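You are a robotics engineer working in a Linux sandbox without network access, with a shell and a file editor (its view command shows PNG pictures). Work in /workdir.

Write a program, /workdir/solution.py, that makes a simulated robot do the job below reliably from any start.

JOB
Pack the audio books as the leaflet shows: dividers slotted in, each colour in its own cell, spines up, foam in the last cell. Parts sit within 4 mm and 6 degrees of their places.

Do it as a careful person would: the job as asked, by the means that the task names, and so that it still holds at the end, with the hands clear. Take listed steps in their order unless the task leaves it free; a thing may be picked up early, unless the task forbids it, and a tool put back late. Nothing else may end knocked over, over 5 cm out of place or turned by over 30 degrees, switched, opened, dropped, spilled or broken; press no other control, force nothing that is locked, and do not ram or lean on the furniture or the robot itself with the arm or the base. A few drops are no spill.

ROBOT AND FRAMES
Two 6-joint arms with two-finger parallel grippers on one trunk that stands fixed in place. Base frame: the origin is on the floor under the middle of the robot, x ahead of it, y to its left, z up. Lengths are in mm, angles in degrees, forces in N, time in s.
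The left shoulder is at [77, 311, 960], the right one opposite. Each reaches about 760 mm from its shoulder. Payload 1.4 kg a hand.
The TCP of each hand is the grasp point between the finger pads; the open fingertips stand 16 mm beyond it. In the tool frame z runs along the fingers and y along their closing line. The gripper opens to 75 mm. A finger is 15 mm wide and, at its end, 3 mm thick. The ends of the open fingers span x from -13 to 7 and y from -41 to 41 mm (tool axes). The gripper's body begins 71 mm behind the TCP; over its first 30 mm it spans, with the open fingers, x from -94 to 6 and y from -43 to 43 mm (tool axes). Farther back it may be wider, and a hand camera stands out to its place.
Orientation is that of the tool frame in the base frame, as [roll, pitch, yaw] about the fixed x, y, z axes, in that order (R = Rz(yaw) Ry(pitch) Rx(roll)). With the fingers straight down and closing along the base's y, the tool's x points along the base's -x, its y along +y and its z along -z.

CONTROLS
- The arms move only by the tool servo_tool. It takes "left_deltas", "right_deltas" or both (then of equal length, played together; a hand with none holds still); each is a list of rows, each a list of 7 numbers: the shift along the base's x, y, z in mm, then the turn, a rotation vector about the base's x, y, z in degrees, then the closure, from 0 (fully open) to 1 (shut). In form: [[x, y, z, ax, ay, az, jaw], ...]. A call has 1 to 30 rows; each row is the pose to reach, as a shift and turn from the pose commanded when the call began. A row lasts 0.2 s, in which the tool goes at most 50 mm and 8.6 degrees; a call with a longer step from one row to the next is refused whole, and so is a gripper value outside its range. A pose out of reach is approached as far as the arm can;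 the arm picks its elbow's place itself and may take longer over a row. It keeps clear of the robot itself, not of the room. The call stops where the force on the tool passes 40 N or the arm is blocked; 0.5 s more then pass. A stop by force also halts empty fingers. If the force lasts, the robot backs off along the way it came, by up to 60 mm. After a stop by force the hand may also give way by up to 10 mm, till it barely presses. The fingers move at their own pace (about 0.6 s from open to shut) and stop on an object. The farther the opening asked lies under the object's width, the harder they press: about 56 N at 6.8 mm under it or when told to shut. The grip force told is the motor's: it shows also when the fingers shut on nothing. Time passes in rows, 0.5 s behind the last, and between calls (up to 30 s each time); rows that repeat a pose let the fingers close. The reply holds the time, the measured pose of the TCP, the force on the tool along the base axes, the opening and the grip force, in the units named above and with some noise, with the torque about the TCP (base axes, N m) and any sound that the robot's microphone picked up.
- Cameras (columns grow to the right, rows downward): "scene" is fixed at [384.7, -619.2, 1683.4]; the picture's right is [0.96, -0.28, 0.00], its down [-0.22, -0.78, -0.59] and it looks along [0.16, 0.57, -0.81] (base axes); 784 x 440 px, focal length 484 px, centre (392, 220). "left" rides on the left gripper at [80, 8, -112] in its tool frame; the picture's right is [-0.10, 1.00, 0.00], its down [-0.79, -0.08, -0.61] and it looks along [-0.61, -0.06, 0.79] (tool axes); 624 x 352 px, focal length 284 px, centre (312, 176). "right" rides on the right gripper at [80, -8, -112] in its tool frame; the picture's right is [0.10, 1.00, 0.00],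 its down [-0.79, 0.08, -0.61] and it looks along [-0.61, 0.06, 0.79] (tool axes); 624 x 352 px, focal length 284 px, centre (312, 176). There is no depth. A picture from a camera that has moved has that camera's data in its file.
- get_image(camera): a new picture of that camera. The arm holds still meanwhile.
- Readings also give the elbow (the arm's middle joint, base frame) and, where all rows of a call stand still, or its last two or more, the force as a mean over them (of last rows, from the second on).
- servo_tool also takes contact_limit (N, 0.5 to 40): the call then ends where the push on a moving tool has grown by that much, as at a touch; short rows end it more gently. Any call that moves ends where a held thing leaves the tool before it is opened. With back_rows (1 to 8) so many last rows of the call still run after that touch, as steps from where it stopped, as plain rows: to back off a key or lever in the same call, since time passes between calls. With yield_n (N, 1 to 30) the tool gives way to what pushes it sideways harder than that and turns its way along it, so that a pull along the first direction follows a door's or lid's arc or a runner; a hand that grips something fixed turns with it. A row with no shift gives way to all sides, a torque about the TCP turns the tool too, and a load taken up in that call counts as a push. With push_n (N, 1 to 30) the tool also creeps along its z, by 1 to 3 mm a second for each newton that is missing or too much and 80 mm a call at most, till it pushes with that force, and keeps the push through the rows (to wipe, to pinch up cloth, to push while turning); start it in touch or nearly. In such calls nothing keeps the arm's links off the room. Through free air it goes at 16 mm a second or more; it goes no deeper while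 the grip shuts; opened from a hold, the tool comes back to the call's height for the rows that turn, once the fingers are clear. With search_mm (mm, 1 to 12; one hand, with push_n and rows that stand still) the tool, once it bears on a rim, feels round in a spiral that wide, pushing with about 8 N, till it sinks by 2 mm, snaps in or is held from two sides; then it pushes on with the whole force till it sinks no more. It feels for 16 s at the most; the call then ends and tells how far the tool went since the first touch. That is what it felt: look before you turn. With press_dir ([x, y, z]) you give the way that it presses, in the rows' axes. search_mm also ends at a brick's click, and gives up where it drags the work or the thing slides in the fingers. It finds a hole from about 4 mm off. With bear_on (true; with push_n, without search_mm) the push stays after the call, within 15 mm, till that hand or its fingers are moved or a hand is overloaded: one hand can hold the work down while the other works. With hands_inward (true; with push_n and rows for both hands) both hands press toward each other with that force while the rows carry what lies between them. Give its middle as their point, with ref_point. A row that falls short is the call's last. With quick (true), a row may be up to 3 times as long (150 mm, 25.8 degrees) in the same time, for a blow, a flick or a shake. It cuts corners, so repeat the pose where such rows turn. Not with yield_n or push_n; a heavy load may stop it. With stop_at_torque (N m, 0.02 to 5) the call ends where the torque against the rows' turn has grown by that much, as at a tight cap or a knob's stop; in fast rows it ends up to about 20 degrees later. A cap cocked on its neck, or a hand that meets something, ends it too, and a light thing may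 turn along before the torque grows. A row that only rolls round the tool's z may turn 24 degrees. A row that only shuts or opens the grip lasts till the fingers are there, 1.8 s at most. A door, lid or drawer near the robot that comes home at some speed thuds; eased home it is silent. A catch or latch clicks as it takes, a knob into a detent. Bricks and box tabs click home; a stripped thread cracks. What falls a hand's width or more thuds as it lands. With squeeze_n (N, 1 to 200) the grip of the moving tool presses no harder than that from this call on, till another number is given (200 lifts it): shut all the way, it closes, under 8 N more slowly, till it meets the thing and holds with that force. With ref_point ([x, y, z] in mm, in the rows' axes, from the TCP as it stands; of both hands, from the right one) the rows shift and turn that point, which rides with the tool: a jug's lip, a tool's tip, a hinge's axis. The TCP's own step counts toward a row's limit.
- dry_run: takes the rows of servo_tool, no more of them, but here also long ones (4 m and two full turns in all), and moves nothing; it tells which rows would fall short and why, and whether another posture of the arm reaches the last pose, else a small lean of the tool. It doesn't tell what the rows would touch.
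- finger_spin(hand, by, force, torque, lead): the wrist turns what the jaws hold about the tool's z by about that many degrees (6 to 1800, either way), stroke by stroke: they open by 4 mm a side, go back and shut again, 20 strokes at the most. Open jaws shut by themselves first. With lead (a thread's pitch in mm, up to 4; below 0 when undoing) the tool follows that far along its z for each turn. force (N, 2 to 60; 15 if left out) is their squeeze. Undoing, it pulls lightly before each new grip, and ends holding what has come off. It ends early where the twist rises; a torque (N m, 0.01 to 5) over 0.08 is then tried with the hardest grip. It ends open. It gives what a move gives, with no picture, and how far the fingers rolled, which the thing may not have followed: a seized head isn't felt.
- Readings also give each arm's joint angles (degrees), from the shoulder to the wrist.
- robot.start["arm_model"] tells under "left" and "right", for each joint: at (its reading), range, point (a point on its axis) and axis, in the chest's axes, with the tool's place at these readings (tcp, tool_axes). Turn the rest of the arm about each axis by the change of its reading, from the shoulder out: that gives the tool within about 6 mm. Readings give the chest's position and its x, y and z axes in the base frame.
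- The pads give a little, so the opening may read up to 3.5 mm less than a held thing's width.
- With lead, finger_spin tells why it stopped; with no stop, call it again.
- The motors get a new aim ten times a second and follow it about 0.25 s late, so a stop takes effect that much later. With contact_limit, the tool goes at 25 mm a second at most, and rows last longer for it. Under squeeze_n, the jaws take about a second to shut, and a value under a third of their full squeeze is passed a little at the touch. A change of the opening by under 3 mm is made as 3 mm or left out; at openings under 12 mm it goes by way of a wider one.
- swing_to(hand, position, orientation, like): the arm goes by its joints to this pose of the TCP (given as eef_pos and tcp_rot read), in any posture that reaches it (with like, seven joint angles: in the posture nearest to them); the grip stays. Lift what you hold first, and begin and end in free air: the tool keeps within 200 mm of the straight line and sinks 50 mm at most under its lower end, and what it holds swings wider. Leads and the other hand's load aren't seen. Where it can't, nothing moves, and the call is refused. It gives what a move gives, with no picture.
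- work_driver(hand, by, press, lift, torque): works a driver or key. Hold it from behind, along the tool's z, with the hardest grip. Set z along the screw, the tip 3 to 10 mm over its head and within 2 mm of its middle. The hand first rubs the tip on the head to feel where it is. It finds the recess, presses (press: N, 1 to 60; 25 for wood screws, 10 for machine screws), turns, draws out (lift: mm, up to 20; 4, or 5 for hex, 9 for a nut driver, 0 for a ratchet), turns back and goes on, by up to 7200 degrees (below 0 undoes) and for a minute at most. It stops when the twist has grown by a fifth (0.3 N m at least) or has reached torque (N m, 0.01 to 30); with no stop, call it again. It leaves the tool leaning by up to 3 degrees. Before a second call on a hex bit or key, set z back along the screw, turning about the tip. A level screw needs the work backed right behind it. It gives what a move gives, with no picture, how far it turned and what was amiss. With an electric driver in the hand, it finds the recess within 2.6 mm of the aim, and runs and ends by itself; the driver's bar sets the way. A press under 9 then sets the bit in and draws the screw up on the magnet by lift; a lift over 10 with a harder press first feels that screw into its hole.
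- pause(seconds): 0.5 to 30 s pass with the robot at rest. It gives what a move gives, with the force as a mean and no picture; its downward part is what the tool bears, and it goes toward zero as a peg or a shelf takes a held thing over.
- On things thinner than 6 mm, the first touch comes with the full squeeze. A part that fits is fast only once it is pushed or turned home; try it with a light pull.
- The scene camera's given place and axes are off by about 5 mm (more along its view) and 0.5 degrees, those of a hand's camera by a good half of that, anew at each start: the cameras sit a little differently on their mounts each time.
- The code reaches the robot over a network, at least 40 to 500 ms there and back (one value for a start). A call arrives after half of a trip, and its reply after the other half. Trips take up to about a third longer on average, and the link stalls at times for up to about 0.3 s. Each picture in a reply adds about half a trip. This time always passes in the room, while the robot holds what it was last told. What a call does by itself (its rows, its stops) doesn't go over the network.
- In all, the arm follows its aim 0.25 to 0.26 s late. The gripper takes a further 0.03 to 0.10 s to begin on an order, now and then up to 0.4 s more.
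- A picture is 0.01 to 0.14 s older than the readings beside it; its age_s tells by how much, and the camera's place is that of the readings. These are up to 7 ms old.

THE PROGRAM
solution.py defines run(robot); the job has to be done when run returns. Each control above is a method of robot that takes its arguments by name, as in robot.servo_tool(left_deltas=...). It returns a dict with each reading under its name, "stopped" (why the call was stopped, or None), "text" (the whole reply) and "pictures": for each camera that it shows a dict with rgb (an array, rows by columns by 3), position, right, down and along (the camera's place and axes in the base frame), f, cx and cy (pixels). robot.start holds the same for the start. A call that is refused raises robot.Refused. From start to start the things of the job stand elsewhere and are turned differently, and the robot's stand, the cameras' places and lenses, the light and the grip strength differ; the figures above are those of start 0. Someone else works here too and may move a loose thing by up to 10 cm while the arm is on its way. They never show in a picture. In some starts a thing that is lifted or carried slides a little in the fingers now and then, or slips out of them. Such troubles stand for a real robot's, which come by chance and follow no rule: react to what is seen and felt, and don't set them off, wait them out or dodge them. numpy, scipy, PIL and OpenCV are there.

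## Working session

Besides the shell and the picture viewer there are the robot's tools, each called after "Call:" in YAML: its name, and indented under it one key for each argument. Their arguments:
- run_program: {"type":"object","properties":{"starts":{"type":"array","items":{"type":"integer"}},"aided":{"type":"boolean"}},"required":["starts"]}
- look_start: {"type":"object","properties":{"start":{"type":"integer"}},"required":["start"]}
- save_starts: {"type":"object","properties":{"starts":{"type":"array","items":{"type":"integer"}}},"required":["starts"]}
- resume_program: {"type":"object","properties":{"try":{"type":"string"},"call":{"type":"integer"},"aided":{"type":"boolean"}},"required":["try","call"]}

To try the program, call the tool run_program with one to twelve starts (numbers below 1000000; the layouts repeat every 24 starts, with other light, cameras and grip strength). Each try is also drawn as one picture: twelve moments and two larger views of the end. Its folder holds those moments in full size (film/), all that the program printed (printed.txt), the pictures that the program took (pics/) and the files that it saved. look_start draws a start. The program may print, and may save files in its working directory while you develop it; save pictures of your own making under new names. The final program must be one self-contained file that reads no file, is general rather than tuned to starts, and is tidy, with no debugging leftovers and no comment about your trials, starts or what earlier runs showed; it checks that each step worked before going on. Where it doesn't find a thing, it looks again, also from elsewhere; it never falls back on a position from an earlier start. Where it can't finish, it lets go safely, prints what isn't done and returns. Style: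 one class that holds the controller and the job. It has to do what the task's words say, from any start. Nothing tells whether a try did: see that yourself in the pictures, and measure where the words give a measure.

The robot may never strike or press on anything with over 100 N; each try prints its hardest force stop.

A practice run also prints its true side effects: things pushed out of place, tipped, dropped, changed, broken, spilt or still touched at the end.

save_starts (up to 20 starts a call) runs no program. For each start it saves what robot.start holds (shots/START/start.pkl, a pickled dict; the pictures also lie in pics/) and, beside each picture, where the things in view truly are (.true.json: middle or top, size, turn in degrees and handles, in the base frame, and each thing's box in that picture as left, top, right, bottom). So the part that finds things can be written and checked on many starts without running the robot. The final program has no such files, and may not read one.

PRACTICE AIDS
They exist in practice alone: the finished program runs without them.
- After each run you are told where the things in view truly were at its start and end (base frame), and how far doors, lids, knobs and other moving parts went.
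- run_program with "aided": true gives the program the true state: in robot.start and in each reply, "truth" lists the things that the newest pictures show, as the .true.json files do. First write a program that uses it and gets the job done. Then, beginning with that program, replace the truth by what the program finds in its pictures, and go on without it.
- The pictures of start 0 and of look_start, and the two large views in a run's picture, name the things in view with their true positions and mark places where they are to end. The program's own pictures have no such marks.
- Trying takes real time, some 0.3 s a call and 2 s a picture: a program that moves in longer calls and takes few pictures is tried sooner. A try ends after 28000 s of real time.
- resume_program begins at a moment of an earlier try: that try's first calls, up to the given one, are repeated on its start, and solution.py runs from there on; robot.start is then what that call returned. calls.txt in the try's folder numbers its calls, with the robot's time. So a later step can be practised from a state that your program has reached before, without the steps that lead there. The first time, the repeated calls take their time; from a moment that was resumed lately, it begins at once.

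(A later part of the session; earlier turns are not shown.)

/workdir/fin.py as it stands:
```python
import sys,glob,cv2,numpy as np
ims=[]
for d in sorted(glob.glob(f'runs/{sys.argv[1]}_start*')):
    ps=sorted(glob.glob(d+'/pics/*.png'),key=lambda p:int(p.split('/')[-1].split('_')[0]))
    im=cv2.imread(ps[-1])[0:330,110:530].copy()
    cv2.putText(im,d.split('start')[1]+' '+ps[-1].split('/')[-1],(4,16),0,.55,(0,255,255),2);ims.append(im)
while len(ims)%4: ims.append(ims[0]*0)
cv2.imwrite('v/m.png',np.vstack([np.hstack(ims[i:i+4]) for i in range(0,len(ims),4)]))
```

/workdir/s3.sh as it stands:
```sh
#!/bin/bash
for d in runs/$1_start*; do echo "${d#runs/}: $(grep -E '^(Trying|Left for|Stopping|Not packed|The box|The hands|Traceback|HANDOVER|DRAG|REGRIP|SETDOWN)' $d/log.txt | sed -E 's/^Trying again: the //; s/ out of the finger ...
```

Call:
run_program:
  starts: [540,541,542,543,544,545,546,547,548,549,550,551]

```text
start 540: the program ran to its end; ended at 1113 s after 539 calls; force stops 0; side effects: none; picture: runs/053_start540/film.png
truly, at the start (base frame, mm): cassette box middle [582.0, 74.0, 768.0], turned -94.0 degrees; comb divider middle [395.0, 442.0, 770.0], turned 0.0 degrees; cross divider middle [395.0, 482.0, 770.0], turned 0.0 degrees; cross divider middle [395.0, -282.0, 770.0], turned 0.0 degrees; cross divider middle [395.0, -322.0, 770.0], turned 0.0 degrees; boxed cassette middle [329.0, -155.0, 781.0], turned -90.0 degrees; boxed cassette middle [461.0, 395.0, 781.0], turned -90.0 degrees; boxed cassette middle [461.0, -235.0, 781.0], turned -90.0 degrees; boxed cassette middle [461.0, 355.0, 781.0], turned -90.0 degrees; boxed cassette middle [329.0, -195.0, 781.0], turned -90.0 degrees; boxed cassette middle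 [329.0, 395.0, 781.0], turned -90.0 degrees; boxed cassette middle [329.0, -235.0, 781.0], turned -90.0 degrees; boxed cassette middle [461.0, 315.0, 781.0], turned -90.0 degrees; boxed cassette middle [329.0, 355.0, 781.0], turned -90.0 degrees; boxed cassette middle [461.0, -155.0, 781.0], turned -90.0 degrees; boxed cassette middle [329.0, -115.0, 781.0], turned -90.0 degrees
truly, at the end (base frame, mm): cassette box middle [410.0, 24.0, 768.0], turned -87.0 degrees; comb divider middle [411.0, 24.0, 773.0], turned -87.0 degrees; cross divider middle [410.0, 25.0, 773.0], turned 3.0 degrees; cross divider middle [412.0, -16.0, 773.0], turned 3.0 degrees; boxed cassette middle [463.0, 98.0, 784.0], turned -87.0 degrees; boxed cassette middle [467.0, 79.0, 784.0], turned -87.0 degrees; boxed cassette middle [466.0, 57.0, 784.0], turned -88.0 degrees; boxed cassette middle [468.0, 38.0, 784.0], turned -87.0 degrees; boxed cassette middle [468.0, 17.0, 784.0], turned -87.0 degrees; boxed cassette middle [470.0, -2.0, 784.0], turned -87.0 degrees; boxed cassette middle [471.0, -25.0, 784.0], turned -87.0 degrees; boxed cassette middle [472.0, -44.0, 784.0], turned -87.0 degrees; boxed cassette middle [350.0, 73.0, 784.0], turned -88.0 degrees; boxed cassette middle [348.0, 92.0, 784.0], turned -87.0 degrees; boxed cassette middle [351.0, 33.0, 784.0], turned -87.0 degrees; boxed cassette middle [351.0, 53.0, 784.0], turned -87.0 degrees

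start 541: the program ran to its end; ended at 1075 s after 555 calls; force stops 0; side effects: none; picture: runs/053_start541/film.png
truly, at the start (base frame, mm): cassette box middle [621.0, 90.0, 768.0], turned 93.0 degrees; comb divider middle [495.0, 442.0, 770.0], turned 0.0 degrees; cross divider middle [495.0, 482.0, 770.0], turned 0.0 degrees; cross divider middle [495.0, -282.0, 770.0], turned 0.0 degrees; cross divider middle [495.0, -322.0, 770.0], turned 0.0 degrees; boxed cassette middle [429.0, -155.0, 781.0], turned -90.0 degrees; boxed cassette middle [561.0, 395.0, 781.0], turned -90.0 degrees; boxed cassette middle [561.0, -235.0, 781.0], turned -90.0 degrees; boxed cassette middle [561.0, 355.0, 781.0], turned -90.0 degrees; boxed cassette middle [429.0, -195.0, 781.0], turned -90.0 degrees; boxed cassette middle [429.0, 395.0, 781.0], turned -90.0 degrees; boxed cassette middle [429.0, -235.0, 781.0], turned -90.0 degrees; boxed cassette middle [561.0, 315.0, 781.0], turned -90.0 degrees; boxed cassette middle [429.0, 355.0, 781.0], turned -90.0 degrees; boxed cassette middle [561.0, -155.0, 781.0], turned -90.0 degrees; boxed cassette middle [429.0, -115.0, 781.0], turned -90.0 degrees
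truly, at the end (base frame, mm): cassette box middle [449.0, 22.0, 768.0], turned 91.0 degrees; comb divider middle [448.0, 22.0, 773.0], turned -89.0 degrees; cross divider middle [449.0, 23.0, 773.0], turned 1.0 degrees; cross divider middle [449.0, -18.0, 773.0], turned 1.0 degrees; boxed cassette middle [393.0, -49.0, 784.0], turned -89.0 degrees; boxed cassette middle [391.0, -31.0, 784.0], turned -89.0 degrees; boxed cassette middle [391.0, -9.0, 784.0], turned -89.0 degrees; boxed cassette middle [391.0, 11.0, 784.0], turned -89.0 degrees; boxed cassette middle [391.0, 33.0, 784.0], turned -89.0 degrees; boxed cassette middle [389.0, 53.0, 784.0], turned -89.0 degrees; boxed cassette middle [389.0, 74.0, 784.0], turned -89.0 degrees; boxed cassette middle [388.0, 92.0, 784.0], turned -89.0 degrees; boxed cassette middle [506.0, -27.0, 784.0], turned -89.0 degrees; boxed cassette middle [508.0, -47.0, 784.0], turned -88.0 degrees; boxed cassette middle [507.0, 15.0, 784.0], turned -89.0 degrees; boxed cassette middle [507.0, -5.0, 784.0], turned -89.0 degrees

start 542: the program ran to its end; ended at 1092 s after 556 calls; force stops 0; side effects: none; picture: runs/053_start542/film.png
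truly, at the start (base frame, mm): cassette box middle [618.0, 27.0, 768.0], turned 28.0 degrees; comb divider middle [445.0, 392.0, 770.0], turned 0.0 degrees; cross divider middle [445.0, 432.0, 770.0], turned 0.0 degrees; cross divider middle [445.0, -332.0, 770.0], turned 0.0 degrees; cross divider middle [445.0, -372.0, 770.0], turned 0.0 degrees; boxed cassette middle [379.0, -205.0, 781.0], turned -90.0 degrees; boxed cassette middle [511.0, 345.0, 781.0], turned -90.0 degrees; boxed cassette middle [511.0, -285.0, 781.0], turned -90.0 degrees; boxed cassette middle [511.0, 305.0, 781.0], turned -90.0 degrees; boxed cassette middle [379.0, -245.0, 781.0], turned -90.0 degrees; boxed cassette middle [379.0, 345.0, 781.0], turned -90.0 degrees; boxed cassette middle [379.0, -285.0, 781.0], turned -90.0 degrees; boxed cassette middle [511.0, 265.0, 781.0], turned -90.0 degrees; boxed cassette middle [379.0, 305.0, 781.0], turned -90.0 degrees; boxed cassette middle [511.0, -205.0, 781.0], turned -90.0 degrees; boxed cassette middle [379.0, -165.0, 781.0], turned -90.0 degrees
truly, at the end (base frame, mm): cassette box middle [414.0, 0.0, 768.0], turned 90.0 degrees; comb divider middle [413.0, 1.0, 773.0], turned -90.0 degrees; boxed cassette middle [354.0, -70.0, 784.0], turned -90.0 degrees; boxed cassette middle [357.0, -50.0, 784.0], turned -90.0 degrees; boxed cassette middle [355.0, -30.0, 784.0], turned -90.0 degrees; boxed cassette middle [357.0, -9.0, 784.0], turned -90.0 degrees; boxed cassette middle [356.0, 11.0, 784.0], turned -90.0 degrees; boxed cassette middle [357.0, 31.0, 784.0], turned -90.0 degrees; boxed cassette middle [357.0, 54.0, 784.0], turned -90.0 degrees; boxed cassette middle [356.0, 72.0, 784.0], turned -90.0 degrees; boxed cassette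 middle [472.0, -50.0, 784.0], turned -90.0 degrees; boxed cassette middle [469.0, -70.0, 784.0], turned -91.0 degrees; boxed cassette middle [472.0, -9.0, 784.0], turned -90.0 degrees; boxed cassette middle [473.0, -29.0, 784.0], turned -91.0 degrees; boxed cassette middle [471.0, 31.0, 784.0], turned -91.0 degrees; boxed cassette middle [472.0, 12.0, 784.0], turned -91.0 degrees

start 543: the program ran to its end; ended at 1205 s after 608 calls; force stops 0; side effects: none; picture: runs/053_start543/film.png
truly, at the start (base frame, mm): cassette box middle [619.0, 55.0, 768.0], turned -81.0 degrees; comb divider middle [495.0, 442.0, 770.0], turned 0.0 degrees; cross divider middle [495.0, 482.0, 770.0], turned 0.0 degrees; cross divider middle [495.0, -282.0, 770.0], turned 0.0 degrees; cross divider middle [495.0, -322.0, 770.0], turned 0.0 degrees; boxed cassette middle [429.0, -155.0, 781.0], turned -90.0 degrees; boxed cassette middle [561.0, 395.0, 781.0], turned -90.0 degrees; boxed cassette middle [561.0, -235.0, 781.0], turned -90.0 degrees; boxed cassette middle [561.0, 355.0, 781.0], turned -90.0 degrees; boxed cassette middle [429.0, -195.0, 781.0], turned -90.0 degrees; boxed cassette middle [429.0, 395.0, 781.0], turned -90.0 degrees; boxed cassette middle [429.0, -235.0, 781.0], turned -90.0 degrees; boxed cassette middle [561.0, 315.0, 781.0], turned -90.0 degrees; boxed cassette middle [429.0, 355.0, 781.0], turned -90.0 degrees; boxed cassette middle [561.0, -155.0, 781.0], turned -90.0 degrees; boxed cassette middle [429.0, -115.0, 781.0], turned -90.0 degrees
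truly, at the end (base frame, mm): cassette box middle [458.0, 20.0, 768.0], turned -89.0 degrees; comb divider middle [459.0, 19.0, 773.0], turned -89.0 degrees; boxed cassette middle [515.0, 92.0, 784.0], turned -89.0 degrees; boxed cassette middle [516.0, 74.0, 784.0], turned -88.0 degrees; boxed cassette middle [517.0, 49.0, 784.0], turned -90.0 degrees; boxed cassette middle [517.0, 32.0, 784.0], turned -90.0 degrees; boxed cassette middle [516.0, 9.0, 784.0], turned -90.0 degrees; boxed cassette middle [518.0, -10.0, 784.0], turned -89.0 degrees; boxed cassette middle [518.0, -31.0, 784.0], turned -90.0 degrees; boxed cassette middle [518.0, -50.0, 784.0], turned -89.0 degrees; boxed cassette middle [401.0, 71.0, 784.0], turned -90.0 degrees; boxed cassette middle [399.0, 90.0, 784.0], turned -90.0 degrees; boxed cassette middle [400.0, 30.0, 784.0], turned -90.0 degrees; boxed cassette middle [402.0, 50.0, 784.0], turned -90.0 degrees; boxed cassette middle [401.0, -10.0, 784.0], turned -89.0 degrees; boxed cassette middle [400.0, 9.0, 784.0], turned -89.0 degrees

start 544: the program ran to its end; ended at 1310 s after 602 calls; force stops 0; side effects: none; picture: runs/053_start544/film.png
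truly, at the start (base frame, mm): cassette box middle [616.0, 43.0, 768.0], turned -87.0 degrees; comb divider middle [495.0, 442.0, 770.0], turned 0.0 degrees; cross divider middle [495.0, 482.0, 770.0], turned 0.0 degrees; cross divider middle [495.0, -282.0, 770.0], turned 0.0 degrees; cross divider middle [495.0, -322.0, 770.0], turned 0.0 degrees; boxed cassette middle [429.0, -155.0, 781.0], turned -90.0 degrees; boxed cassette middle [561.0, 395.0, 781.0], turned -90.0 degrees; boxed cassette middle [561.0, -235.0, 781.0], turned -90.0 degrees; boxed cassette middle [561.0, 355.0, 781.0], turned -90.0 degrees; boxed cassette middle [429.0, -195.0, 781.0], turned -90.0 degrees; boxed cassette middle [429.0, 395.0, 781.0], turned -90.0 degrees; boxed cassette middle [429.0, -235.0, 781.0], turned -90.0 degrees; boxed cassette middle [561.0, 315.0, 781.0], turned -90.0 degrees; boxed cassette middle [429.0, 355.0, 781.0], turned -90.0 degrees; boxed cassette middle [561.0, -155.0, 781.0], turned -90.0 degrees; boxed cassette middle [429.0, -115.0, 781.0], turned -90.0 degrees
truly, at the end (base frame, mm): cassette box middle [460.0, 21.0, 768.0], turned -88.0 degrees; comb divider middle [461.0, 22.0, 773.0], turned -88.0 degrees; cross divider middle [461.0, 21.0, 773.0], turned 2.0 degrees; cross divider middle [462.0, -20.0, 773.0], turned 2.0 degrees; boxed cassette middle [514.0, 94.0, 784.0], turned -88.0 degrees; boxed cassette middle [517.0, 74.0, 784.0], turned -88.0 degrees; boxed cassette middle [518.0, 53.0, 784.0], turned -88.0 degrees; boxed cassette middle [517.0, 33.0, 784.0], turned -88.0 degrees; boxed cassette middle [518.0, 11.0, 784.0], turned -88.0 degrees; boxed cassette middle [520.0, -8.0, 784.0], turned -88.0 degrees; boxed cassette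 middle [520.0, -29.0, 784.0], turned -88.0 degrees; boxed cassette middle [522.0, -46.0, 784.0], turned -88.0 degrees; boxed cassette middle [401.0, 69.0, 784.0], turned -88.0 degrees; boxed cassette middle [400.0, 89.0, 784.0], turned -88.0 degrees; boxed cassette middle [401.0, 28.0, 784.0], turned -88.0 degrees; boxed cassette middle [404.0, 49.0, 784.0], turned -88.0 degrees

start 545: the program ran to its end; ended at 1148 s after 569 calls; force stops 0; side effects: none; picture: runs/053_start545/film.png
truly, at the start (base frame, mm): cassette box middle [630.0, 28.0, 768.0], turned 167.0 degrees; comb divider middle [495.0, 392.0, 770.0], turned 0.0 degrees; cross divider middle [495.0, 432.0, 770.0], turned 0.0 degrees; cross divider middle [495.0, -332.0, 770.0], turned 0.0 degrees; cross divider middle [495.0, -372.0, 770.0], turned 0.0 degrees; boxed cassette middle [429.0, -205.0, 781.0], turned -90.0 degrees; boxed cassette middle [561.0, 345.0, 781.0], turned -90.0 degrees; boxed cassette middle [561.0, -285.0, 781.0], turned -90.0 degrees; boxed cassette middle [561.0, 305.0, 781.0], turned -90.0 degrees; boxed cassette middle [429.0, -245.0, 781.0], turned -90.0 degrees; boxed cassette middle [429.0, 345.0, 781.0], turned -90.0 degrees; boxed cassette middle [429.0, -285.0, 781.0], turned -90.0 degrees; boxed cassette middle [561.0, 265.0, 781.0], turned -90.0 degrees; boxed cassette middle [429.0, 305.0, 781.0], turned -90.0 degrees; boxed cassette middle [561.0, -205.0, 781.0], turned -90.0 degrees; boxed cassette middle [429.0, -165.0, 781.0], turned -90.0 degrees
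truly, at the end (base frame, mm): cassette box middle [444.0, -6.0, 768.0], turned 89.0 degrees; comb divider middle [442.0, -6.0, 773.0], turned -91.0 degrees; cross divider middle [442.0, -5.0, 773.0], turned -1.0 degrees; cross divider middle [442.0, -47.0, 773.0], turned -1.0 degrees; boxed cassette middle [383.0, -76.0, 784.0], turned -91.0 degrees; boxed cassette middle [384.0, -56.0, 784.0], turned -91.0 degrees; boxed cassette middle [384.0, -36.0, 784.0], turned -91.0 degrees; boxed cassette middle [386.0, -15.0, 784.0], turned -91.0 degrees; boxed cassette middle [386.0, 6.0, 784.0], turned -91.0 degrees; boxed cassette middle [386.0, 26.0, 784.0], turned -91.0 degrees; boxed cassette middle [386.0, 47.0, 784.0], turned -91.0 degrees; boxed cassette middle [386.0, 65.0, 784.0], turned -91.0 degrees; boxed cassette middle [500.0, -58.0, 784.0], turned -91.0 degrees; boxed cassette middle [501.0, -78.0, 784.0], turned -91.0 degrees; boxed cassette middle [502.0, -17.0, 784.0], turned -90.0 degrees; boxed cassette middle [500.0, -37.0, 784.0], turned -91.0 degrees

start 546: the program ran to its end; ended at 1302 s after 674 calls; force stops 0; side effects: none; picture: runs/053_start546/film.png
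truly, at the start (base frame, mm): cassette box middle [599.0, 6.0, 768.0], turned -100.0 degrees; comb divider middle [445.0, 392.0, 770.0], turned 0.0 degrees; cross divider middle [445.0, 432.0, 770.0], turned 0.0 degrees; cross divider middle [445.0, -332.0, 770.0], turned 0.0 degrees; cross divider middle [445.0, -372.0, 770.0], turned 0.0 degrees; boxed cassette middle [379.0, -205.0, 781.0], turned -90.0 degrees; boxed cassette middle [511.0, 345.0, 781.0], turned -90.0 degrees; boxed cassette middle [511.0, -285.0, 781.0], turned -90.0 degrees; boxed cassette middle [511.0, 305.0, 781.0], turned -90.0 degrees; boxed cassette middle [379.0, -245.0, 781.0], turned -90.0 degrees; boxed cassette middle [379.0, 345.0, 781.0], turned -90.0 degrees; boxed cassette middle [379.0, -285.0, 781.0], turned -90.0 degrees; boxed cassette middle [511.0, 265.0, 781.0], turned -90.0 degrees; boxed cassette middle [379.0, 305.0, 781.0], turned -90.0 degrees; boxed cassette middle [511.0, -205.0, 781.0], turned -90.0 degrees; boxed cassette middle [379.0, -165.0, 781.0], turned -90.0 degrees
truly, at the end (base frame, mm): cassette box middle [415.0, 8.0, 768.0], turned -89.0 degrees; comb divider middle [416.0, 7.0, 773.0], turned -89.0 degrees; cross divider middle [415.0, 8.0, 773.0], turned 1.0 degrees; cross divider middle [417.0, -34.0, 773.0], turned 1.0 degrees; boxed cassette middle [472.0, 79.0, 784.0], turned -89.0 degrees; boxed cassette middle [473.0, 60.0, 784.0], turned -89.0 degrees; boxed cassette middle [474.0, 39.0, 784.0], turned -89.0 degrees; boxed cassette middle [473.0, 18.0, 784.0], turned -89.0 degrees; boxed cassette middle [473.0, -3.0, 784.0], turned -89.0 degrees; boxed cassette middle [474.0, -23.0, 784.0], turned -89.0 degrees; boxed cassette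 middle [474.0, -44.0, 784.0], turned -90.0 degrees; boxed cassette middle [475.0, -62.0, 784.0], turned -89.0 degrees; boxed cassette middle [360.0, 58.0, 784.0], turned -89.0 degrees; boxed cassette middle [357.0, 78.0, 784.0], turned -89.0 degrees; boxed cassette middle [357.0, 17.0, 784.0], turned -90.0 degrees; boxed cassette middle [358.0, 38.0, 784.0], turned -90.0 degrees

start 547: the program ran to its end; ended at 1058 s after 540 calls; force stops 0; side effects: none; picture: runs/053_start547/film.png
truly, at the start (base frame, mm): cassette box middle [598.0, 53.0, 768.0], turned 79.0 degrees; comb divider middle [445.0, 442.0, 770.0], turned 0.0 degrees; cross divider middle [445.0, 482.0, 770.0], turned 0.0 degrees; cross divider middle [445.0, -282.0, 770.0], turned 0.0 degrees; cross divider middle [445.0, -322.0, 770.0], turned 0.0 degrees; boxed cassette middle [379.0, -155.0, 781.0], turned -90.0 degrees; boxed cassette middle [511.0, 395.0, 781.0], turned -90.0 degrees; boxed cassette middle [511.0, -235.0, 781.0], turned -90.0 degrees; boxed cassette middle [511.0, 355.0, 781.0], turned -90.0 degrees; boxed cassette middle [379.0, -195.0, 781.0], turned -90.0 degrees; boxed cassette middle [379.0, 395.0, 781.0], turned -90.0 degrees; boxed cassette middle [379.0, -235.0, 781.0], turned -90.0 degrees; boxed cassette middle [511.0, 315.0, 781.0], turned -90.0 degrees; boxed cassette middle [379.0, 355.0, 781.0], turned -90.0 degrees; boxed cassette middle [511.0, -155.0, 781.0], turned -90.0 degrees; boxed cassette middle [379.0, -115.0, 781.0], turned -90.0 degrees
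truly, at the end (base frame, mm): cassette box middle [419.0, 17.0, 768.0], turned 90.0 degrees; comb divider middle [418.0, 18.0, 773.0], turned -90.0 degrees; cross divider middle [418.0, 59.0, 773.0], turned 0.0 degrees; boxed cassette middle [361.0, -53.0, 784.0], turned -90.0 degrees; boxed cassette middle [360.0, -34.0, 784.0], turned -90.0 degrees; boxed cassette middle [360.0, -14.0, 784.0], turned -90.0 degrees; boxed cassette middle [360.0, 7.0, 784.0], turned -90.0 degrees; boxed cassette middle [361.0, 28.0, 784.0], turned -90.0 degrees; boxed cassette middle [360.0, 49.0, 784.0], turned -90.0 degrees; boxed cassette middle [360.0, 69.0, 784.0], turned -90.0 degrees; boxed cassette middle [360.0, 88.0, 784.0], turned -90.0 degrees; boxed cassette middle [475.0, -33.0, 784.0], turned -90.0 degrees; boxed cassette middle [477.0, -53.0, 784.0], turned -90.0 degrees; boxed cassette middle [477.0, 8.0, 784.0], turned -90.0 degrees; boxed cassette middle [477.0, -11.0, 784.0], turned -90.0 degrees; boxed cassette middle [477.0, 49.0, 784.0], turned -89.0 degrees

start 548: the program ran to its end; ended at 1162 s after 581 calls; force stops 0; side effects: none; picture: runs/053_start548/film.png
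truly, at the start (base frame, mm): cassette box middle [611.0, 52.0, 768.0], turned -90.0 degrees; comb divider middle [495.0, 442.0, 770.0], turned 0.0 degrees; cross divider middle [495.0, 482.0, 770.0], turned 0.0 degrees; cross divider middle [495.0, -282.0, 770.0], turned 0.0 degrees; cross divider middle [495.0, -322.0, 770.0], turned 0.0 degrees; boxed cassette middle [429.0, -155.0, 781.0], turned -90.0 degrees; boxed cassette middle [561.0, 395.0, 781.0], turned -90.0 degrees; boxed cassette middle [561.0, -235.0, 781.0], turned -90.0 degrees; boxed cassette middle [561.0, 355.0, 781.0], turned -90.0 degrees; boxed cassette middle [429.0, -195.0, 781.0], turned -90.0 degrees; boxed cassette middle [429.0, 395.0, 781.0], turned -90.0 degrees; boxed cassette middle [429.0, -235.0, 781.0], turned -90.0 degrees; boxed cassette middle [561.0, 315.0, 781.0], turned -90.0 degrees; boxed cassette middle [429.0, 355.0, 781.0], turned -90.0 degrees; boxed cassette middle [561.0, -155.0, 781.0], turned -90.0 degrees; boxed cassette middle [429.0, -115.0, 781.0], turned -90.0 degrees
truly, at the end (base frame, mm): cassette box middle [451.0, 19.0, 768.0], turned -89.0 degrees; comb divider middle [452.0, 19.0, 773.0], turned -89.0 degrees; cross divider middle [451.0, 18.0, 773.0], turned 1.0 degrees; cross divider middle [451.0, -23.0, 773.0], turned 1.0 degrees; boxed cassette middle [508.0, 90.0, 784.0], turned -89.0 degrees; boxed cassette middle [509.0, 70.0, 784.0], turned -89.0 degrees; boxed cassette middle [509.0, 49.0, 784.0], turned -89.0 degrees; boxed cassette middle [510.0, 29.0, 784.0], turned -89.0 degrees; boxed cassette middle [510.0, 7.0, 784.0], turned -89.0 degrees; boxed cassette middle [510.0, -12.0, 784.0], turned -89.0 degrees; boxed cassette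 middle [510.0, -33.0, 784.0], turned -90.0 degrees; boxed cassette middle [509.0, -51.0, 784.0], turned -89.0 degrees; boxed cassette middle [394.0, 69.0, 784.0], turned -90.0 degrees; boxed cassette middle [392.0, 89.0, 784.0], turned -89.0 degrees; boxed cassette middle [393.0, 27.0, 784.0], turned -89.0 degrees; boxed cassette middle [393.0, 47.0, 784.0], turned -89.0 degrees

start 549: the program ran to its end; ended at 1265 s after 576 calls; force stops 0; side effects: none; picture: runs/053_start549/film.png
truly, at the start (base frame, mm): cassette box middle [608.0, 68.0, 768.0], turned -168.0 degrees; comb divider middle [495.0, 442.0, 770.0], turned 0.0 degrees; cross divider middle [495.0, 482.0, 770.0], turned 0.0 degrees; cross divider middle [495.0, -282.0, 770.0], turned 0.0 degrees; cross divider middle [495.0, -322.0, 770.0], turned 0.0 degrees; boxed cassette middle [429.0, -155.0, 781.0], turned -90.0 degrees; boxed cassette middle [561.0, 395.0, 781.0], turned -90.0 degrees; boxed cassette middle [561.0, -235.0, 781.0], turned -90.0 degrees; boxed cassette middle [561.0, 355.0, 781.0], turned -90.0 degrees; boxed cassette middle [429.0, -195.0, 781.0], turned -90.0 degrees; boxed cassette middle [429.0, 395.0, 781.0], turned -90.0 degrees; boxed cassette middle [429.0, -235.0, 781.0], turned -90.0 degrees; boxed cassette middle [561.0, 315.0, 781.0], turned -90.0 degrees; boxed cassette middle [429.0, 355.0, 781.0], turned -90.0 degrees; boxed cassette middle [561.0, -155.0, 781.0], turned -90.0 degrees; boxed cassette middle [429.0, -115.0, 781.0], turned -90.0 degrees
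truly, at the end (base frame, mm): cassette box middle [450.0, 20.0, 768.0], turned -89.0 degrees; comb divider middle [451.0, 20.0, 773.0], turned -89.0 degrees; cross divider middle [450.0, 60.0, 773.0], turned 1.0 degrees; cross divider middle [451.0, 19.0, 773.0], turned 0.0 degrees; cross divider middle [450.0, -22.0, 773.0], turned 0.0 degrees; boxed cassette middle [506.0, 91.0, 784.0], turned -90.0 degrees; boxed cassette middle [509.0, 74.0, 784.0], turned -90.0 degrees; boxed cassette middle [507.0, 50.0, 784.0], turned -89.0 degrees; boxed cassette middle [508.0, 31.0, 784.0], turned -90.0 degrees; boxed cassette middle [509.0, 9.0, 784.0], turned -90.0 degrees; boxed cassette middle [507.0, -11.0, 784.0], turned -90.0 degrees; boxed cassette middle [509.0, -32.0, 784.0], turned -90.0 degrees; boxed cassette middle [509.0, -51.0, 784.0], turned -90.0 degrees; boxed cassette middle [393.0, 70.0, 784.0], turned -90.0 degrees; boxed cassette middle [391.0, 89.0, 784.0], turned -90.0 degrees; boxed cassette middle [393.0, 29.0, 784.0], turned -90.0 degrees

start 550: the program ran to its end; ended at 1191 s after 550 calls; force stops 0; side effects: none; picture: runs/053_start550/film.png
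truly, at the start (base frame, mm): cassette box middle [601.0, 18.0, 768.0], turned -109.0 degrees; comb divider middle [495.0, 392.0, 770.0], turned 0.0 degrees; cross divider middle [495.0, 432.0, 770.0], turned 0.0 degrees; cross divider middle [495.0, -332.0, 770.0], turned 0.0 degrees; cross divider middle [495.0, -372.0, 770.0], turned 0.0 degrees; boxed cassette middle [429.0, -205.0, 781.0], turned -90.0 degrees; boxed cassette middle [561.0, 345.0, 781.0], turned -90.0 degrees; boxed cassette middle [561.0, -285.0, 781.0], turned -90.0 degrees; boxed cassette middle [561.0, 305.0, 781.0], turned -90.0 degrees; boxed cassette middle [429.0, -245.0, 781.0], turned -90.0 degrees; boxed cassette middle [429.0, 345.0, 781.0], turned -90.0 degrees; boxed cassette middle [429.0, -285.0, 781.0], turned -90.0 degrees; boxed cassette middle [561.0, 265.0, 781.0], turned -90.0 degrees; boxed cassette middle [429.0, 305.0, 781.0], turned -90.0 degrees; boxed cassette middle [561.0, -205.0, 781.0], turned -90.0 degrees; boxed cassette middle [429.0, -165.0, 781.0], turned -90.0 degrees
truly, at the end (base frame, mm): cassette box middle [453.0, -4.0, 768.0], turned -91.0 degrees; comb divider middle [454.0, -4.0, 773.0], turned -91.0 degrees; cross divider middle [453.0, -5.0, 773.0], turned -1.0 degrees; cross divider middle [452.0, -46.0, 773.0], turned -1.0 degrees; boxed cassette middle [511.0, 65.0, 784.0], turned -91.0 degrees; boxed cassette middle [512.0, 45.0, 784.0], turned -91.0 degrees; boxed cassette middle [511.0, 22.0, 784.0], turned -91.0 degrees; boxed cassette middle [512.0, 4.0, 784.0], turned -91.0 degrees; boxed cassette middle [511.0, -17.0, 784.0], turned -91.0 degrees; boxed cassette middle [510.0, -37.0, 784.0], turned -91.0 degrees; boxed cassette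 middle [511.0, -58.0, 784.0], turned -90.0 degrees; boxed cassette middle [509.0, -76.0, 784.0], turned -91.0 degrees; boxed cassette middle [396.0, 47.0, 784.0], turned -91.0 degrees; boxed cassette middle [397.0, 67.0, 784.0], turned -91.0 degrees; boxed cassette middle [396.0, 7.0, 784.0], turned -91.0 degrees; boxed cassette middle [396.0, 27.0, 784.0], turned -91.0 degrees

start 551: the program ran to its end; ended at 1651 s after 811 calls; force stops 0; side effects: none; picture: runs/053_start551/film.png
truly, at the start (base frame, mm): cassette box middle [671.0, 73.0, 768.0], turned -77.0 degrees; comb divider middle [495.0, 442.0, 770.0], turned 0.0 degrees; cross divider middle [495.0, 482.0, 770.0], turned 0.0 degrees; cross divider middle [495.0, -282.0, 770.0], turned 0.0 degrees; cross divider middle [495.0, -322.0, 770.0], turned 0.0 degrees; boxed cassette middle [429.0, -155.0, 781.0], turned -90.0 degrees; boxed cassette middle [561.0, 395.0, 781.0], turned -90.0 degrees; boxed cassette middle [561.0, -235.0, 781.0], turned -90.0 degrees; boxed cassette middle [561.0, 355.0, 781.0], turned -90.0 degrees; boxed cassette middle [429.0, -195.0, 781.0], turned -90.0 degrees; boxed cassette middle [429.0, 395.0, 781.0], turned -90.0 degrees; boxed cassette middle [429.0, -235.0, 781.0], turned -90.0 degrees; boxed cassette middle [561.0, 315.0, 781.0], turned -90.0 degrees; boxed cassette middle [429.0, 355.0, 781.0], turned -90.0 degrees; boxed cassette middle [561.0, -155.0, 781.0], turned -90.0 degrees; boxed cassette middle [429.0, -115.0, 781.0], turned -90.0 degrees
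truly, at the end (base frame, mm): cassette box middle [456.0, 23.0, 768.0], turned -90.0 degrees; comb divider middle [457.0, 22.0, 773.0], turned -90.0 degrees; cross divider middle [456.0, 22.0, 773.0], turned 0.0 degrees; cross divider middle [457.0, -19.0, 773.0], turned 0.0 degrees; boxed cassette middle [513.0, 93.0, 784.0], turned -90.0 degrees; boxed cassette middle [515.0, 75.0, 784.0], turned -90.0 degrees; boxed cassette middle [514.0, 52.0, 784.0], turned -90.0 degrees; boxed cassette middle [515.0, 34.0, 784.0], turned -90.0 degrees; boxed cassette middle [513.0, 12.0, 784.0], turned -90.0 degrees; boxed cassette middle [514.0, -9.0, 784.0], turned -90.0 degrees; boxed cassette middle [515.0, -29.0, 784.0], turned -90.0 degrees; boxed cassette middle [514.0, -48.0, 784.0], turned -90.0 degrees; boxed cassette middle [400.0, 74.0, 784.0], turned -90.0 degrees; boxed cassette middle [398.0, 92.0, 784.0], turned -90.0 degrees; boxed cassette middle [397.0, 32.0, 784.0], turned -89.0 degrees; boxed cassette middle [397.0, 50.0, 784.0], turned -89.0 degrees
```

```bash
cd /workdir; ./s3.sh 053 2>&1 | cut -c1-700; python3 fin.py 053
```

```text
053_start540: green slipped;OK;
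053_start541: blue slipped;OK;
053_start542: OK;
053_start543: right rack isn't where it was;foam isn't where it was;far end of the foam doesn't go in;OK;
053_start544: left hand doesn't get to its place;blue slipped;orange slipped;OK;
053_start545: green slipped;purple slipped;OK;
053_start546: cross divider slipped;DRAG True cross;cross divider can't be gripped where it is;REGRIP cross;4 cross divider caught on the rim;2 far end of the red doesn't go in;OK;
053_start547: OK;
053_start548: cross divider caught on the rim;SETDOWN foam;OK;
053_start549: SETDOWN foam;OK;
053_start550: OK;
053_start551: 3 left hand doesn't get to its place;Left for later: the left hand doesn't get to its place;3 left hand doesn't get to its place;2 left hand doesn't see the foam in the other;HANDOVER foam;OK;
```

View /workdir/v/m.png

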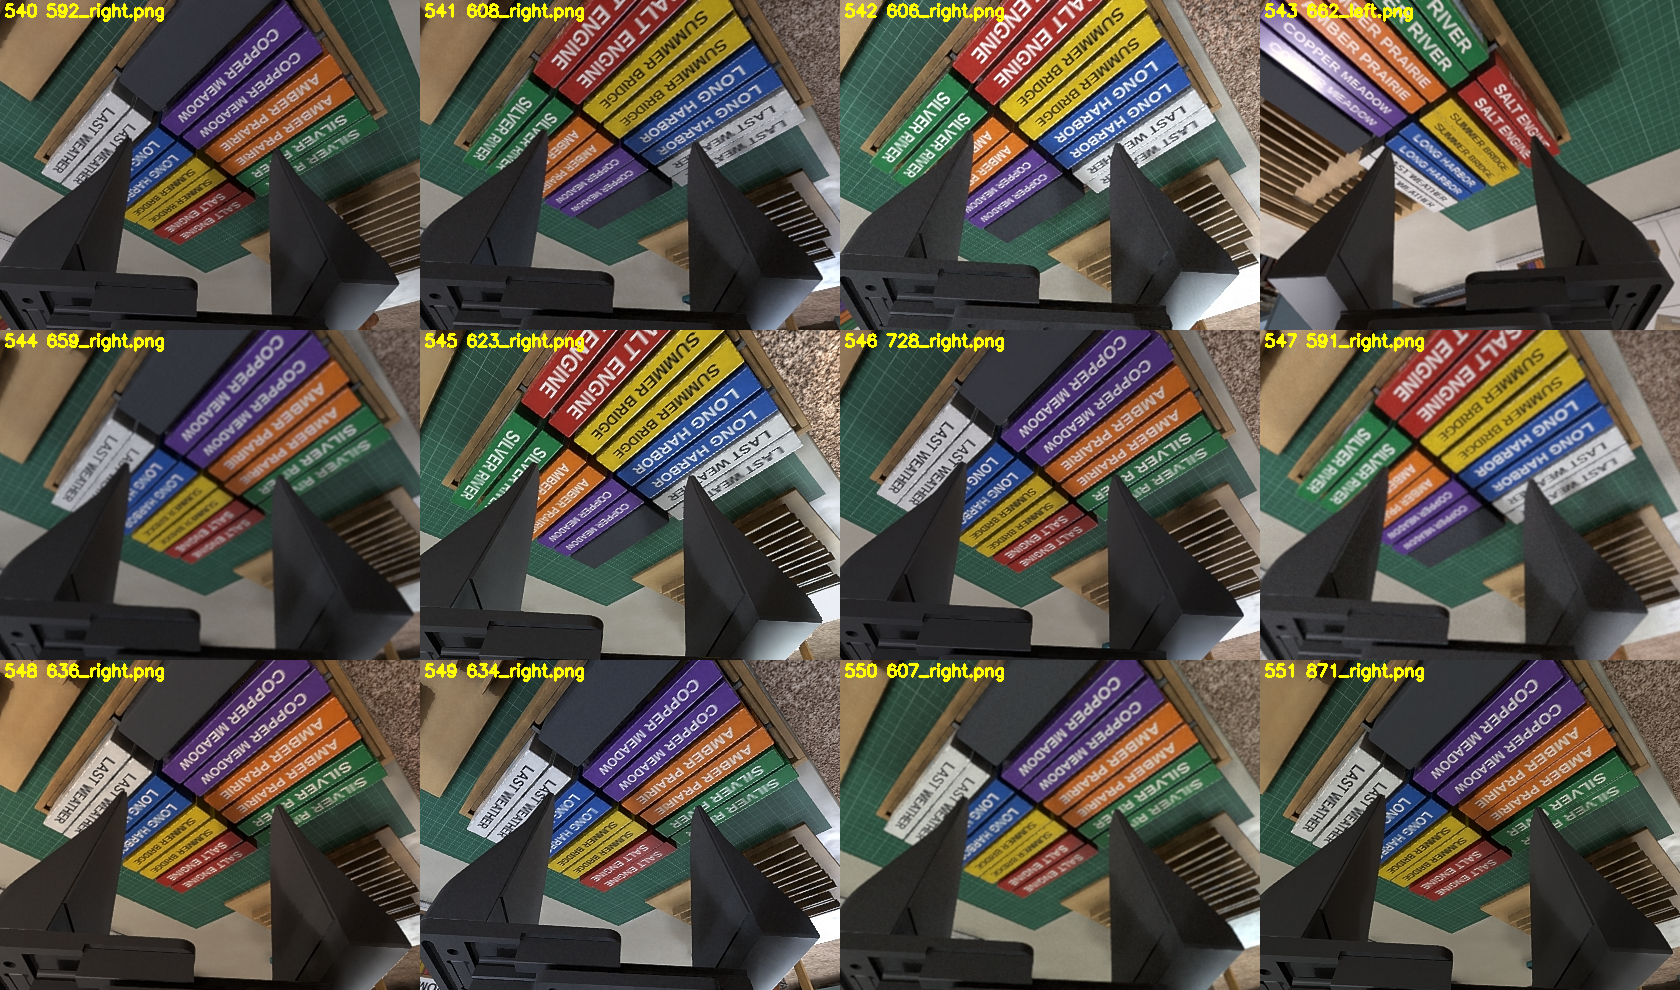

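```bash
cd /workdir && n=$(grep -n "GRIP foam" runs/053_start551/log.txt | head -1 | cut -d: -f1); tail -n +$n runs/053_start551/log.txt | grep -v "      fit" | cut -c1-170 | head -75; grep SURVEY runs/053_start551/log.txt; echo; n=$(grep -n "doesn't get to its" runs/053_start544/log.txt | head -1 | cut -d: -f1); sed -n "$((n-18)),$((n+2))p" runs/053_start544/log.txt | cut -c1-170
```

```text
GRIP foam left at=[42.   3.8 54.3] tilt=5 lean=-30 roll=0 open=69 serves=False cost=215 #538
      try [ 1.7 -2.7 -3.2  1.3  0.4 -0.2] [ 8.  -2.5  7.8  0.3 -0.5 -0.3]
      try [ 0.7 -0.1 -1.3  0.2  0.1  0. ] [ 7.7 -2.2  5.7  0.3  0.4 -0.3]
   closed 32.8
   !! call 545 1032.8 stopped in row 1 (left hand): the held thing left the tool; the commanded pose is now the measured one [[696.3, 326.1, 800.0]]
   closed 19.5
   glide [272.5 207.3 129.6] [246.1 312.1 129.1] #547
      try [ -1.1  -0.5 -13.2   0.2  -0.6  -0. ] [0. 0. 0. 0. 0. 0.]
      try [ -1.3  -0.7 -12.7   0.1  -0.5  -0. ] [-0.  -0.1 -8.5  0.   0.3 -0. ]
      try [ -1.3  -0.9 -12.5   0.1  -0.4  -0. ] [ -0.1  -0.1 -15.    0.1   0.5  -0. ]
      try [ -1.8  -1.2 -12.4   0.   -0.2   0.1] [ -0.2  -0.1 -15.    0.1   0.6  -0. ]
      try [ -2.3  -0.9 -12.    0.   -0.3  -0. ] [ -0.4   0.  -15.    0.1   0.6  -0. ]
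      try [ -2.7  -0.5 -12.    0.1  -0.2  -0. ] [ -0.7   0.  -15.    0.1   0.7  -0. ]
      try [ -2.7  -1.4 -11.9   0.1  -0.3   0.1] [ -1.2  -0.  -15.    0.1   0.7  -0. ]
      try [ -3.   -1.  -11.9   0.1  -0.3  -0. ] [ -1.8   0.1 -15.    0.2   0.8  -0. ]
      try [ -3.   -1.4 -11.9   0.1  -0.4   0.1] [ -2.5   0.1 -15.    0.2   0.8  -0. ]
      try [ -3.   -1.5 -11.8   0.1  -0.4   0.1] [ -3.3   0.2 -15.    0.2   1.    0. ]
      try [ -3.1  -1.6 -11.9   0.1  -0.5   0.1] [ -4.1   0.4 -15.    0.2   1.1   0. ]
      try [ -3.3  -1.1 -11.9   0.2  -0.5  -0. ] [ -4.9   0.5 -15.    0.3   1.3   0. ]
Trying again: the left hand doesn't get to its place
   glide [-110.1  169.2  121.4] [ -2.2 168.5 122.8] #563
      try [ -0.4  -0.6 -12.4   0.1  -0.5  -0.1] [0. 0. 0. 0. 0. 0.]
      try [ -0.7  -1.  -12.1   0.1  -0.2  -0.1] [ 0.1 -0.  -7.9  0.   0.2 -0. ]
      try [ -1.1  -0.5 -11.5   0.2  -0.2  -0. ] [  0.1   0.  -15.    0.    0.3  -0. ]
      try [ -1.1  -1.6 -11.5   0.1  -0.3   0.2] [  0.   -0.  -15.    0.1   0.3  -0.1]
      try [ -1.7  -1.  -11.5   0.2  -0.2  -0. ] [ -0.    0.2 -15.    0.1   0.4  -0. ]
      try [ -1.9  -1.8 -11.2   0.1  -0.2   0.1] [ -0.2   0.2 -15.    0.1   0.5  -0. ]
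      try [ -2.3  -0.8 -11.4   0.2  -0.2   0. ] [ -0.5   0.4 -15.    0.2   0.5  -0. ]
      try [ -2.4  -1.6 -11.4   0.2  -0.3   0.1] [ -0.8   0.4 -15.    0.2   0.6   0. ]
      try [ -2.7  -1.6 -11.3   0.2  -0.3   0.1] [ -1.2   0.6 -15.    0.3   0.6   0. ]
      try [ -2.9  -1.7 -11.3   0.2  -0.4   0.2] [ -1.9   0.7 -15.    0.3   0.7   0. ]
      try [ -3.   -1.2 -11.2   0.2  -0.4  -0. ] [ -2.7   0.9 -15.    0.3   0.9   0.1]
      try [ -3.4  -1.9 -11.2   0.2  -0.5   0.1] [ -3.6   1.  -15.    0.4   1.1   0. ]
Trying again: the left hand doesn't get to its place
   glide [-110.8  167.4  121.3] [ -2.8 167.8 122.8] #578
      try [ -0.2  -0.6 -12.9   0.1  -0.4   0. ] [0. 0. 0. 0. 0. 0.]
      try [ -0.6  -0.5 -12.4   0.2  -0.2  -0.1] [ 0.1 -0.  -8.3  0.   0.1  0. ]
      try [ -0.8  -1.1 -11.5   0.2  -0.2   0. ] [  0.2  -0.1 -15.    0.    0.2  -0. ]
      try [ -1.2  -1.4 -11.6   0.1  -0.2   0.1] [  0.2  -0.  -15.    0.1   0.2  -0. ]
      try [ -1.7  -1.2 -11.2   0.1  -0.2   0.1] [  0.1   0.1 -15.    0.1   0.2   0. ]
      try [ -1.9  -1.3 -11.2   0.2  -0.2   0. ] [ -0.1   0.2 -15.    0.1   0.3   0. ]
      try [ -2.2  -1.2 -11.2   0.2  -0.2   0. ] [ -0.3   0.3 -15.    0.1   0.3   0. ]
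      try [ -2.5  -1.1 -11.6   0.2  -0.3   0. ] [ -0.6   0.4 -15.    0.2   0.4   0. ]
      try [ -2.6  -1.5 -11.6   0.3  -0.4   0.1] [ -1.1   0.5 -15.    0.2   0.4   0. ]
      try [ -2.9  -1.1 -11.5   0.2  -0.5  -0.1] [ -1.6   0.6 -15.    0.3   0.6   0.1]
      try [ -2.9  -1.4 -11.5   0.3  -0.6   0. ] [ -2.3   0.6 -15.    0.3   0.8   0. ]
      try [ -2.9  -1.7 -11.3   0.3  -0.6   0. ] [ -3.1   0.8 -15.    0.3   1.    0. ]
Trying again: the left hand doesn't get to its place
   glide [-111.6  168.9  122.2] [ -3.6 169.  123.4] #593
      try [ -0.4   0.1 -12.6   0.2  -0.5  -0.1] [0. 0. 0. 0. 0. 0.]
      try [ -0.6  -1.2 -12.1   0.1  -0.    0.1] [ 0.1 -0.2 -8.   0.   0.2 -0. ]
      try [ -1.1  -0.4 -11.6   0.1  -0.1   0. ] [  0.1  -0.1 -15.    0.1   0.2   0. ]
      try [ -1.   -1.1 -11.2   0.2  -0.1   0.1] [  0.1  -0.2 -15.    0.1   0.2   0. ]
      try [ -1.5  -0.2 -11.5   0.2  -0.3   0. ] [  0.   -0.1 -15.    0.1   0.2   0. ]
      try [ -1.8  -1.5 -11.3   0.2  -0.2   0.2] [ -0.1  -0.2 -15.    0.1   0.3   0. ]
      try [ -2.2  -0.5 -11.3   0.2  -0.4   0. ] [ -0.3  -0.1 -15.    0.2   0.3   0.1]
      try [ -1.6  -2.  -11.4   0.2  -0.4   0. ] [ -0.6  -0.1 -15.    0.2   0.4   0.1]
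      try [ -2.9  -0.2 -11.4   0.1  -0.4  -0.2] [ -0.8   0.1 -15.    0.2   0.5   0.1]
      try [ -2.7  -1.9 -11.5   0.3  -0.5   0. ] [ -1.5   0.  -15.    0.2   0.6   0. ]
      try [ -2.9  -1.  -11.1   0.3  -0.4   0. ] [ -2.1   0.3 -15.    0.3   0.8   0. ]
      try [ -3.   -1.4 -11.1   0.3  -0.5   0. ] [ -2.8   0.3 -15.    0.3   0.9   0. ]
Left for later: the left hand doesn't get to its place
   glide [-111.9  169.   122.8] [ -3.9 169.4 123.9] #608
      try [ -1.1  -0.7 -12.4   0.2  -0.3   0. ] [0. 0. 0. 0. 0. 0.]
      try [ -0.9  -0.6 -12.    0.2  -0.4   0. ] [-0.1 -0.  -8.   0.   0.1  0. ]
      try [ -1.1  -0.7 -11.5   0.2  -0.3   0. ] [ -0.1  -0.1 -15.    0.1   0.2   0. ]
      try [ -1.5  -0.9 -11.2   0.2  -0.4   0. ] [ -0.1  -0.1 -15.    0.1   0.2   0. ]
      try [ -1.8  -0.9 -11.2   0.2  -0.4   0. ] [ -0.3  -0.  -15.    0.1   0.3   0. ]
      try [ -2.1  -1.  -11.2   0.2  -0.4   0. ] [ -0.5  -0.  -15.    0.2   0.4   0. ]
      try [ -2.3  -1.2 -11.2   0.2  -0.4   0. ] [ -0.8   0.  -15.    0.2   0.5   0. ]
      try [ -2.5  -1.3 -11.1   0.2  -0.5   0. ] [ -1.1   0.1 -15.    0.2   0.6   0. ]
      try [ -3.   -1.1 -11.2   0.2  -0.3   0. ] [ -1.6   0.2 -15.    0.3   0.8   0. ]
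      try [ -3.1  -1.6 -11.1   0.2  -0.4   0.1] [ -2.5   0.3 -15.    0.3   0.9   0. ]
      try [ -3.5  -1.2 -11.1   0.2  -0.4  -0.1] [ -3.4   0.5 -15.    0.3   1.    0. ]
      try [ -3.6  -1.9 -11.2   0.2  -0.5   0. ] [ -4.6   0.6 -15.    0.3   1.1   0. ]
SURVEY box [671.3  72.2  13.5] foam [700.5 278.8 -75. ] 0.83 pur pur whi gre yel blu red com cro ora red gre blu ora whi yel cro cro foa

   glide [ 57.2 332.9 121.4] [166.1 329.  120.7] #198
      fit 223 view 80 right boxx7 m=0.54 z=4.0
      fit 224 view 81 left boxx7 m=0.58 z=2.0
      fit 225 view 81 left cassettex1 m=0.86 z=1.3
      fit 226 view 80 right cassettex1 m=0.53 z=1.1
   seen [ 10.1  15.4 110.3] [117.7  15.1 127.6] in hand [ -3.7  -0.4  71.2   0.1 169.6   0.3] #201
      try [ 6.5  2.3  9.2 -0.8  1.6  0.2] [ 2.7 -1.   0.9  0.1  0.  -0.1]
      try [-4.  -0.6 -3.3  0.3 -0.7 -0.1] [ 3.8 -1.4  7.8 -0.3 -0.9 -0.1]
      try [ 5.1  1.7  3.2 -0.3  0.9  0.2] [ 2.8 -1.3  5.4 -0.2 -0.6 -0.1]
      try [-4.  -1.2 -5.9  0.1 -0.7 -0. ] [ 4.6 -1.6  8.  -0.3 -1.  -0.1]
      try [ 3.3  1.8  7.8 -0.3  0.4  0. ] [ 4.2 -1.5  3.9 -0.3 -0.6 -0.1]
      try [ -6.8  -2.2 -12.1   0.7  -0.9  -0.1] [ 4.3 -1.7  9.1 -0.3 -0.8 -0.1]
      try [ 3.7  1.2  7.4 -0.4  0.6  0.1] [ 3.7 -1.4  0.2 -0.1 -0.2 -0.1]
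      try [-1.8 -1.5 -5.8  0.2 -0.2  0. ] [ 3.8 -1.6  5.2 -0.2 -0.5 -0.1]
      try [ 2.8  1.9  5.  -0.2  0.4  0.1] [ 3.9 -1.3  1.7 -0.2 -0.4 -0.1]
      try [-3.4 -1.2 -4.8  0.4 -0.5 -0. ] [ 4.1 -1.7  5.  -0.2 -0.5 -0. ]
      try [ 4.4  1.8  7.4 -0.4  0.7  0.1] [ 3.8 -1.5  1.8 -0.1 -0.3 -0. ]
      try [ -6.8  -2.  -12.4   0.6  -0.9  -0.1] [ 4.1 -1.8  7.1 -0.2 -0.6 -0. ]
Trying again: the left hand doesn't get to its place
   glide [  9.1  15.3 119.2] [116.9  15.4 135.4] #214
      fit 227 view 82 right boxx7 m=0.54 z=1.7
```

```bash
cd /workdir && n=$(grep -n "GRIP foam" runs/053_start551/log.txt | head -1 | cut -d: -f1); tail -n +$n runs/053_start551/log.txt | grep -v "      try" | cut -c1-150 | head -24;  tail -n +$n runs/053_start551/log.txt | grep -v "      try\|      fit\|   glide\|   settle\|get to its" | cut -c1-150 | tail -n +5 | head -40; python3 - <<'E'
import cv2,numpy as np,glob,re
l=sorted(glob.glob('/workdir/runs/053_start551/pics/*.png'))
l=[f for f in l if 592<=int(f.split('/')[-1][:3])<=640][:6]
ims=[]
for f in l:
    im=cv2.resize(cv2.imread(f),(560,316));cv2.putText(im,f.split('/')[-1],(3,15),0,0.5,(0,255,255),2);ims.append(im)
ims=(ims+[ims[0]*0]*6)[:6]
cv2.imwrite('/workdir/v/m.png',np.vstack([np.hstack(ims[:3]),np.hstack(ims[3:])]))
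E
```

```text
GRIP foam left at=[42.   3.8 54.3] tilt=5 lean=-30 roll=0 open=69 serves=False cost=215 #538
      fit 497 view 215 left rackx22 m=0.45 z=2.4
   closed 32.8
   !! call 545 1032.8 stopped in row 1 (left hand): the held thing left the tool; the commanded pose is now the measured one [[696.3, 326.1, 800.0]]
   closed 19.5
   glide [272.5 207.3 129.6] [246.1 312.1 129.1] #547
      fit 498 view 216 left rackx1 m=0.41 z=2.4
      fit 499 view 216 left rackx1 m=nan 
      fit 500 view 216 left boxx19 m=0.50 z=3.4
      fit 501 view 216 left foamx1 m=nan 
Trying again: the left hand doesn't get to its place
   glide [-110.1  169.2  121.4] [ -2.2 168.5 122.8] #563
      fit 502 view 217 left rackx1 m=0.37 z=7.9
      fit 503 view 217 left rackx21 m=0.44 z=2.3
      fit 504 view 217 left rackx1 m=0.40 z=0.4
      fit 505 view 217 left rackx1 m=nan 
      fit 506 view 217 left boxx19 m=0.50 z=1.6
      fit 507 view 217 left foamx1 m=nan 
Trying again: the left hand doesn't get to its place
   glide [-110.8  167.4  121.3] [ -2.8 167.8 122.8] #578
      fit 508 view 218 left rackx1 m=0.41 z=2.8
      fit 509 view 218 left rackx1 m=nan 
      fit 510 view 218 left boxx19 m=0.49 z=2.3
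      fit 511 view 218 left foamx1 m=nan 
SEARCH 1 foam [430.6  36.6 858.2]
FOUND False 96 foam [427.1  36.3 818.1   0.5  -1.6   2.3] m=0.27
SEARCH 2 foam [430.6  36.6 858.2]
FOUND False 57 foam [ 402.8 -106.4  745.3  -16.7   -0.5    0.4] m=0.11
SEARCH 3 foam [491.2 371.1   0.1]
FOUND False -112 foam [738.  233.6 758.4  48.1 -28.6 -77.2] m=nan
SEARCH 4 foam [ 494.1 -220.3    0.2]
FOUND False -261 foam [ 689.8 -501.5  775.1   73.7    2.6   41.9] m=0.01
SEARCH 5 foam [453.6  19.7  -0.1]
FOUND False 80 foam [ 424.  -120.9  752.3  -19.4   -2.2    1.2] m=0.30
SEARCH 6 foam [681.2 371.1   0.1]
FOUND False 23 foam [898.5 543.4 780.5  85.    8.1 -30.6] m=0.32
SEARCH 7 foam [ 684.1 -220.3    0.2]
FOUND False -16 foam [ 929.9 -343.7  756.1   51.7  -48.3  -78.8] m=nan
SEARCH 8 foam [643.6  19.7  -0.1]
FOUND False 58 foam [397.7 -32.  823.1   4.1   0.1  -3.5] m=0.05
SEARCH 9 foam [430.6  36.6 858.2]
FOUND False 105 foam [418.9 -45.7 833.6 -87.7   1.    0.9] m=0.40
GRIP foam right at=[ 0.   0.  34.8] tilt=8 lean=0 roll=90 open=75 serves=False cost=287 #733
   closed 41.1
Trying again: the left hand doesn't see the foam in the other
Trying again: the left hand doesn't see the foam in the other
   closed 28.6
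HANDOVER foam left at=[-40.    0.   66.6] tilt=42 lean=0 roll=0 open=53 serves=True cost=42 #784
   seen [-102.   -61.3  107.5] [  5.2 -61.2 120.9] in hand [-50.6  -0.1  63.5   0.  138.2   0.1] #788
   seen [-106.7  -61.    47. ] [  0.1 -62.5  62.9] in hand [-50.1  -0.2  62.5  -0.1 139.2   0.1] #794
   seen [-114.4  -63.7   36.4] [ -6.4 -64.1  37. ] in hand [-49.5  -0.3  62.6  -0.2 139.2   0.2] #797
   seen [-113.7  -61.7   39.5] [ -5.7 -62.4  38.8] in hand [-49.4  -0.3  62.1  -0.2 139.    0.2] #800
INSPECT foam m=0.70 [-0.   0.4 -0.   0.4  0.6 -0.1] True #804
FINAL pur 0.95 0 [ 2.  -1.6  0.5] | pur 0.68 0 [ 0.3 -2.7 -0.1] | whi 0.77 0 [-1.3  2.6  0.2] | gre 0.74 0 [ 2.2 -0.  -0.1] | yel 0.87 0 [ 0.3  0.2 -0
The box is packed.
```

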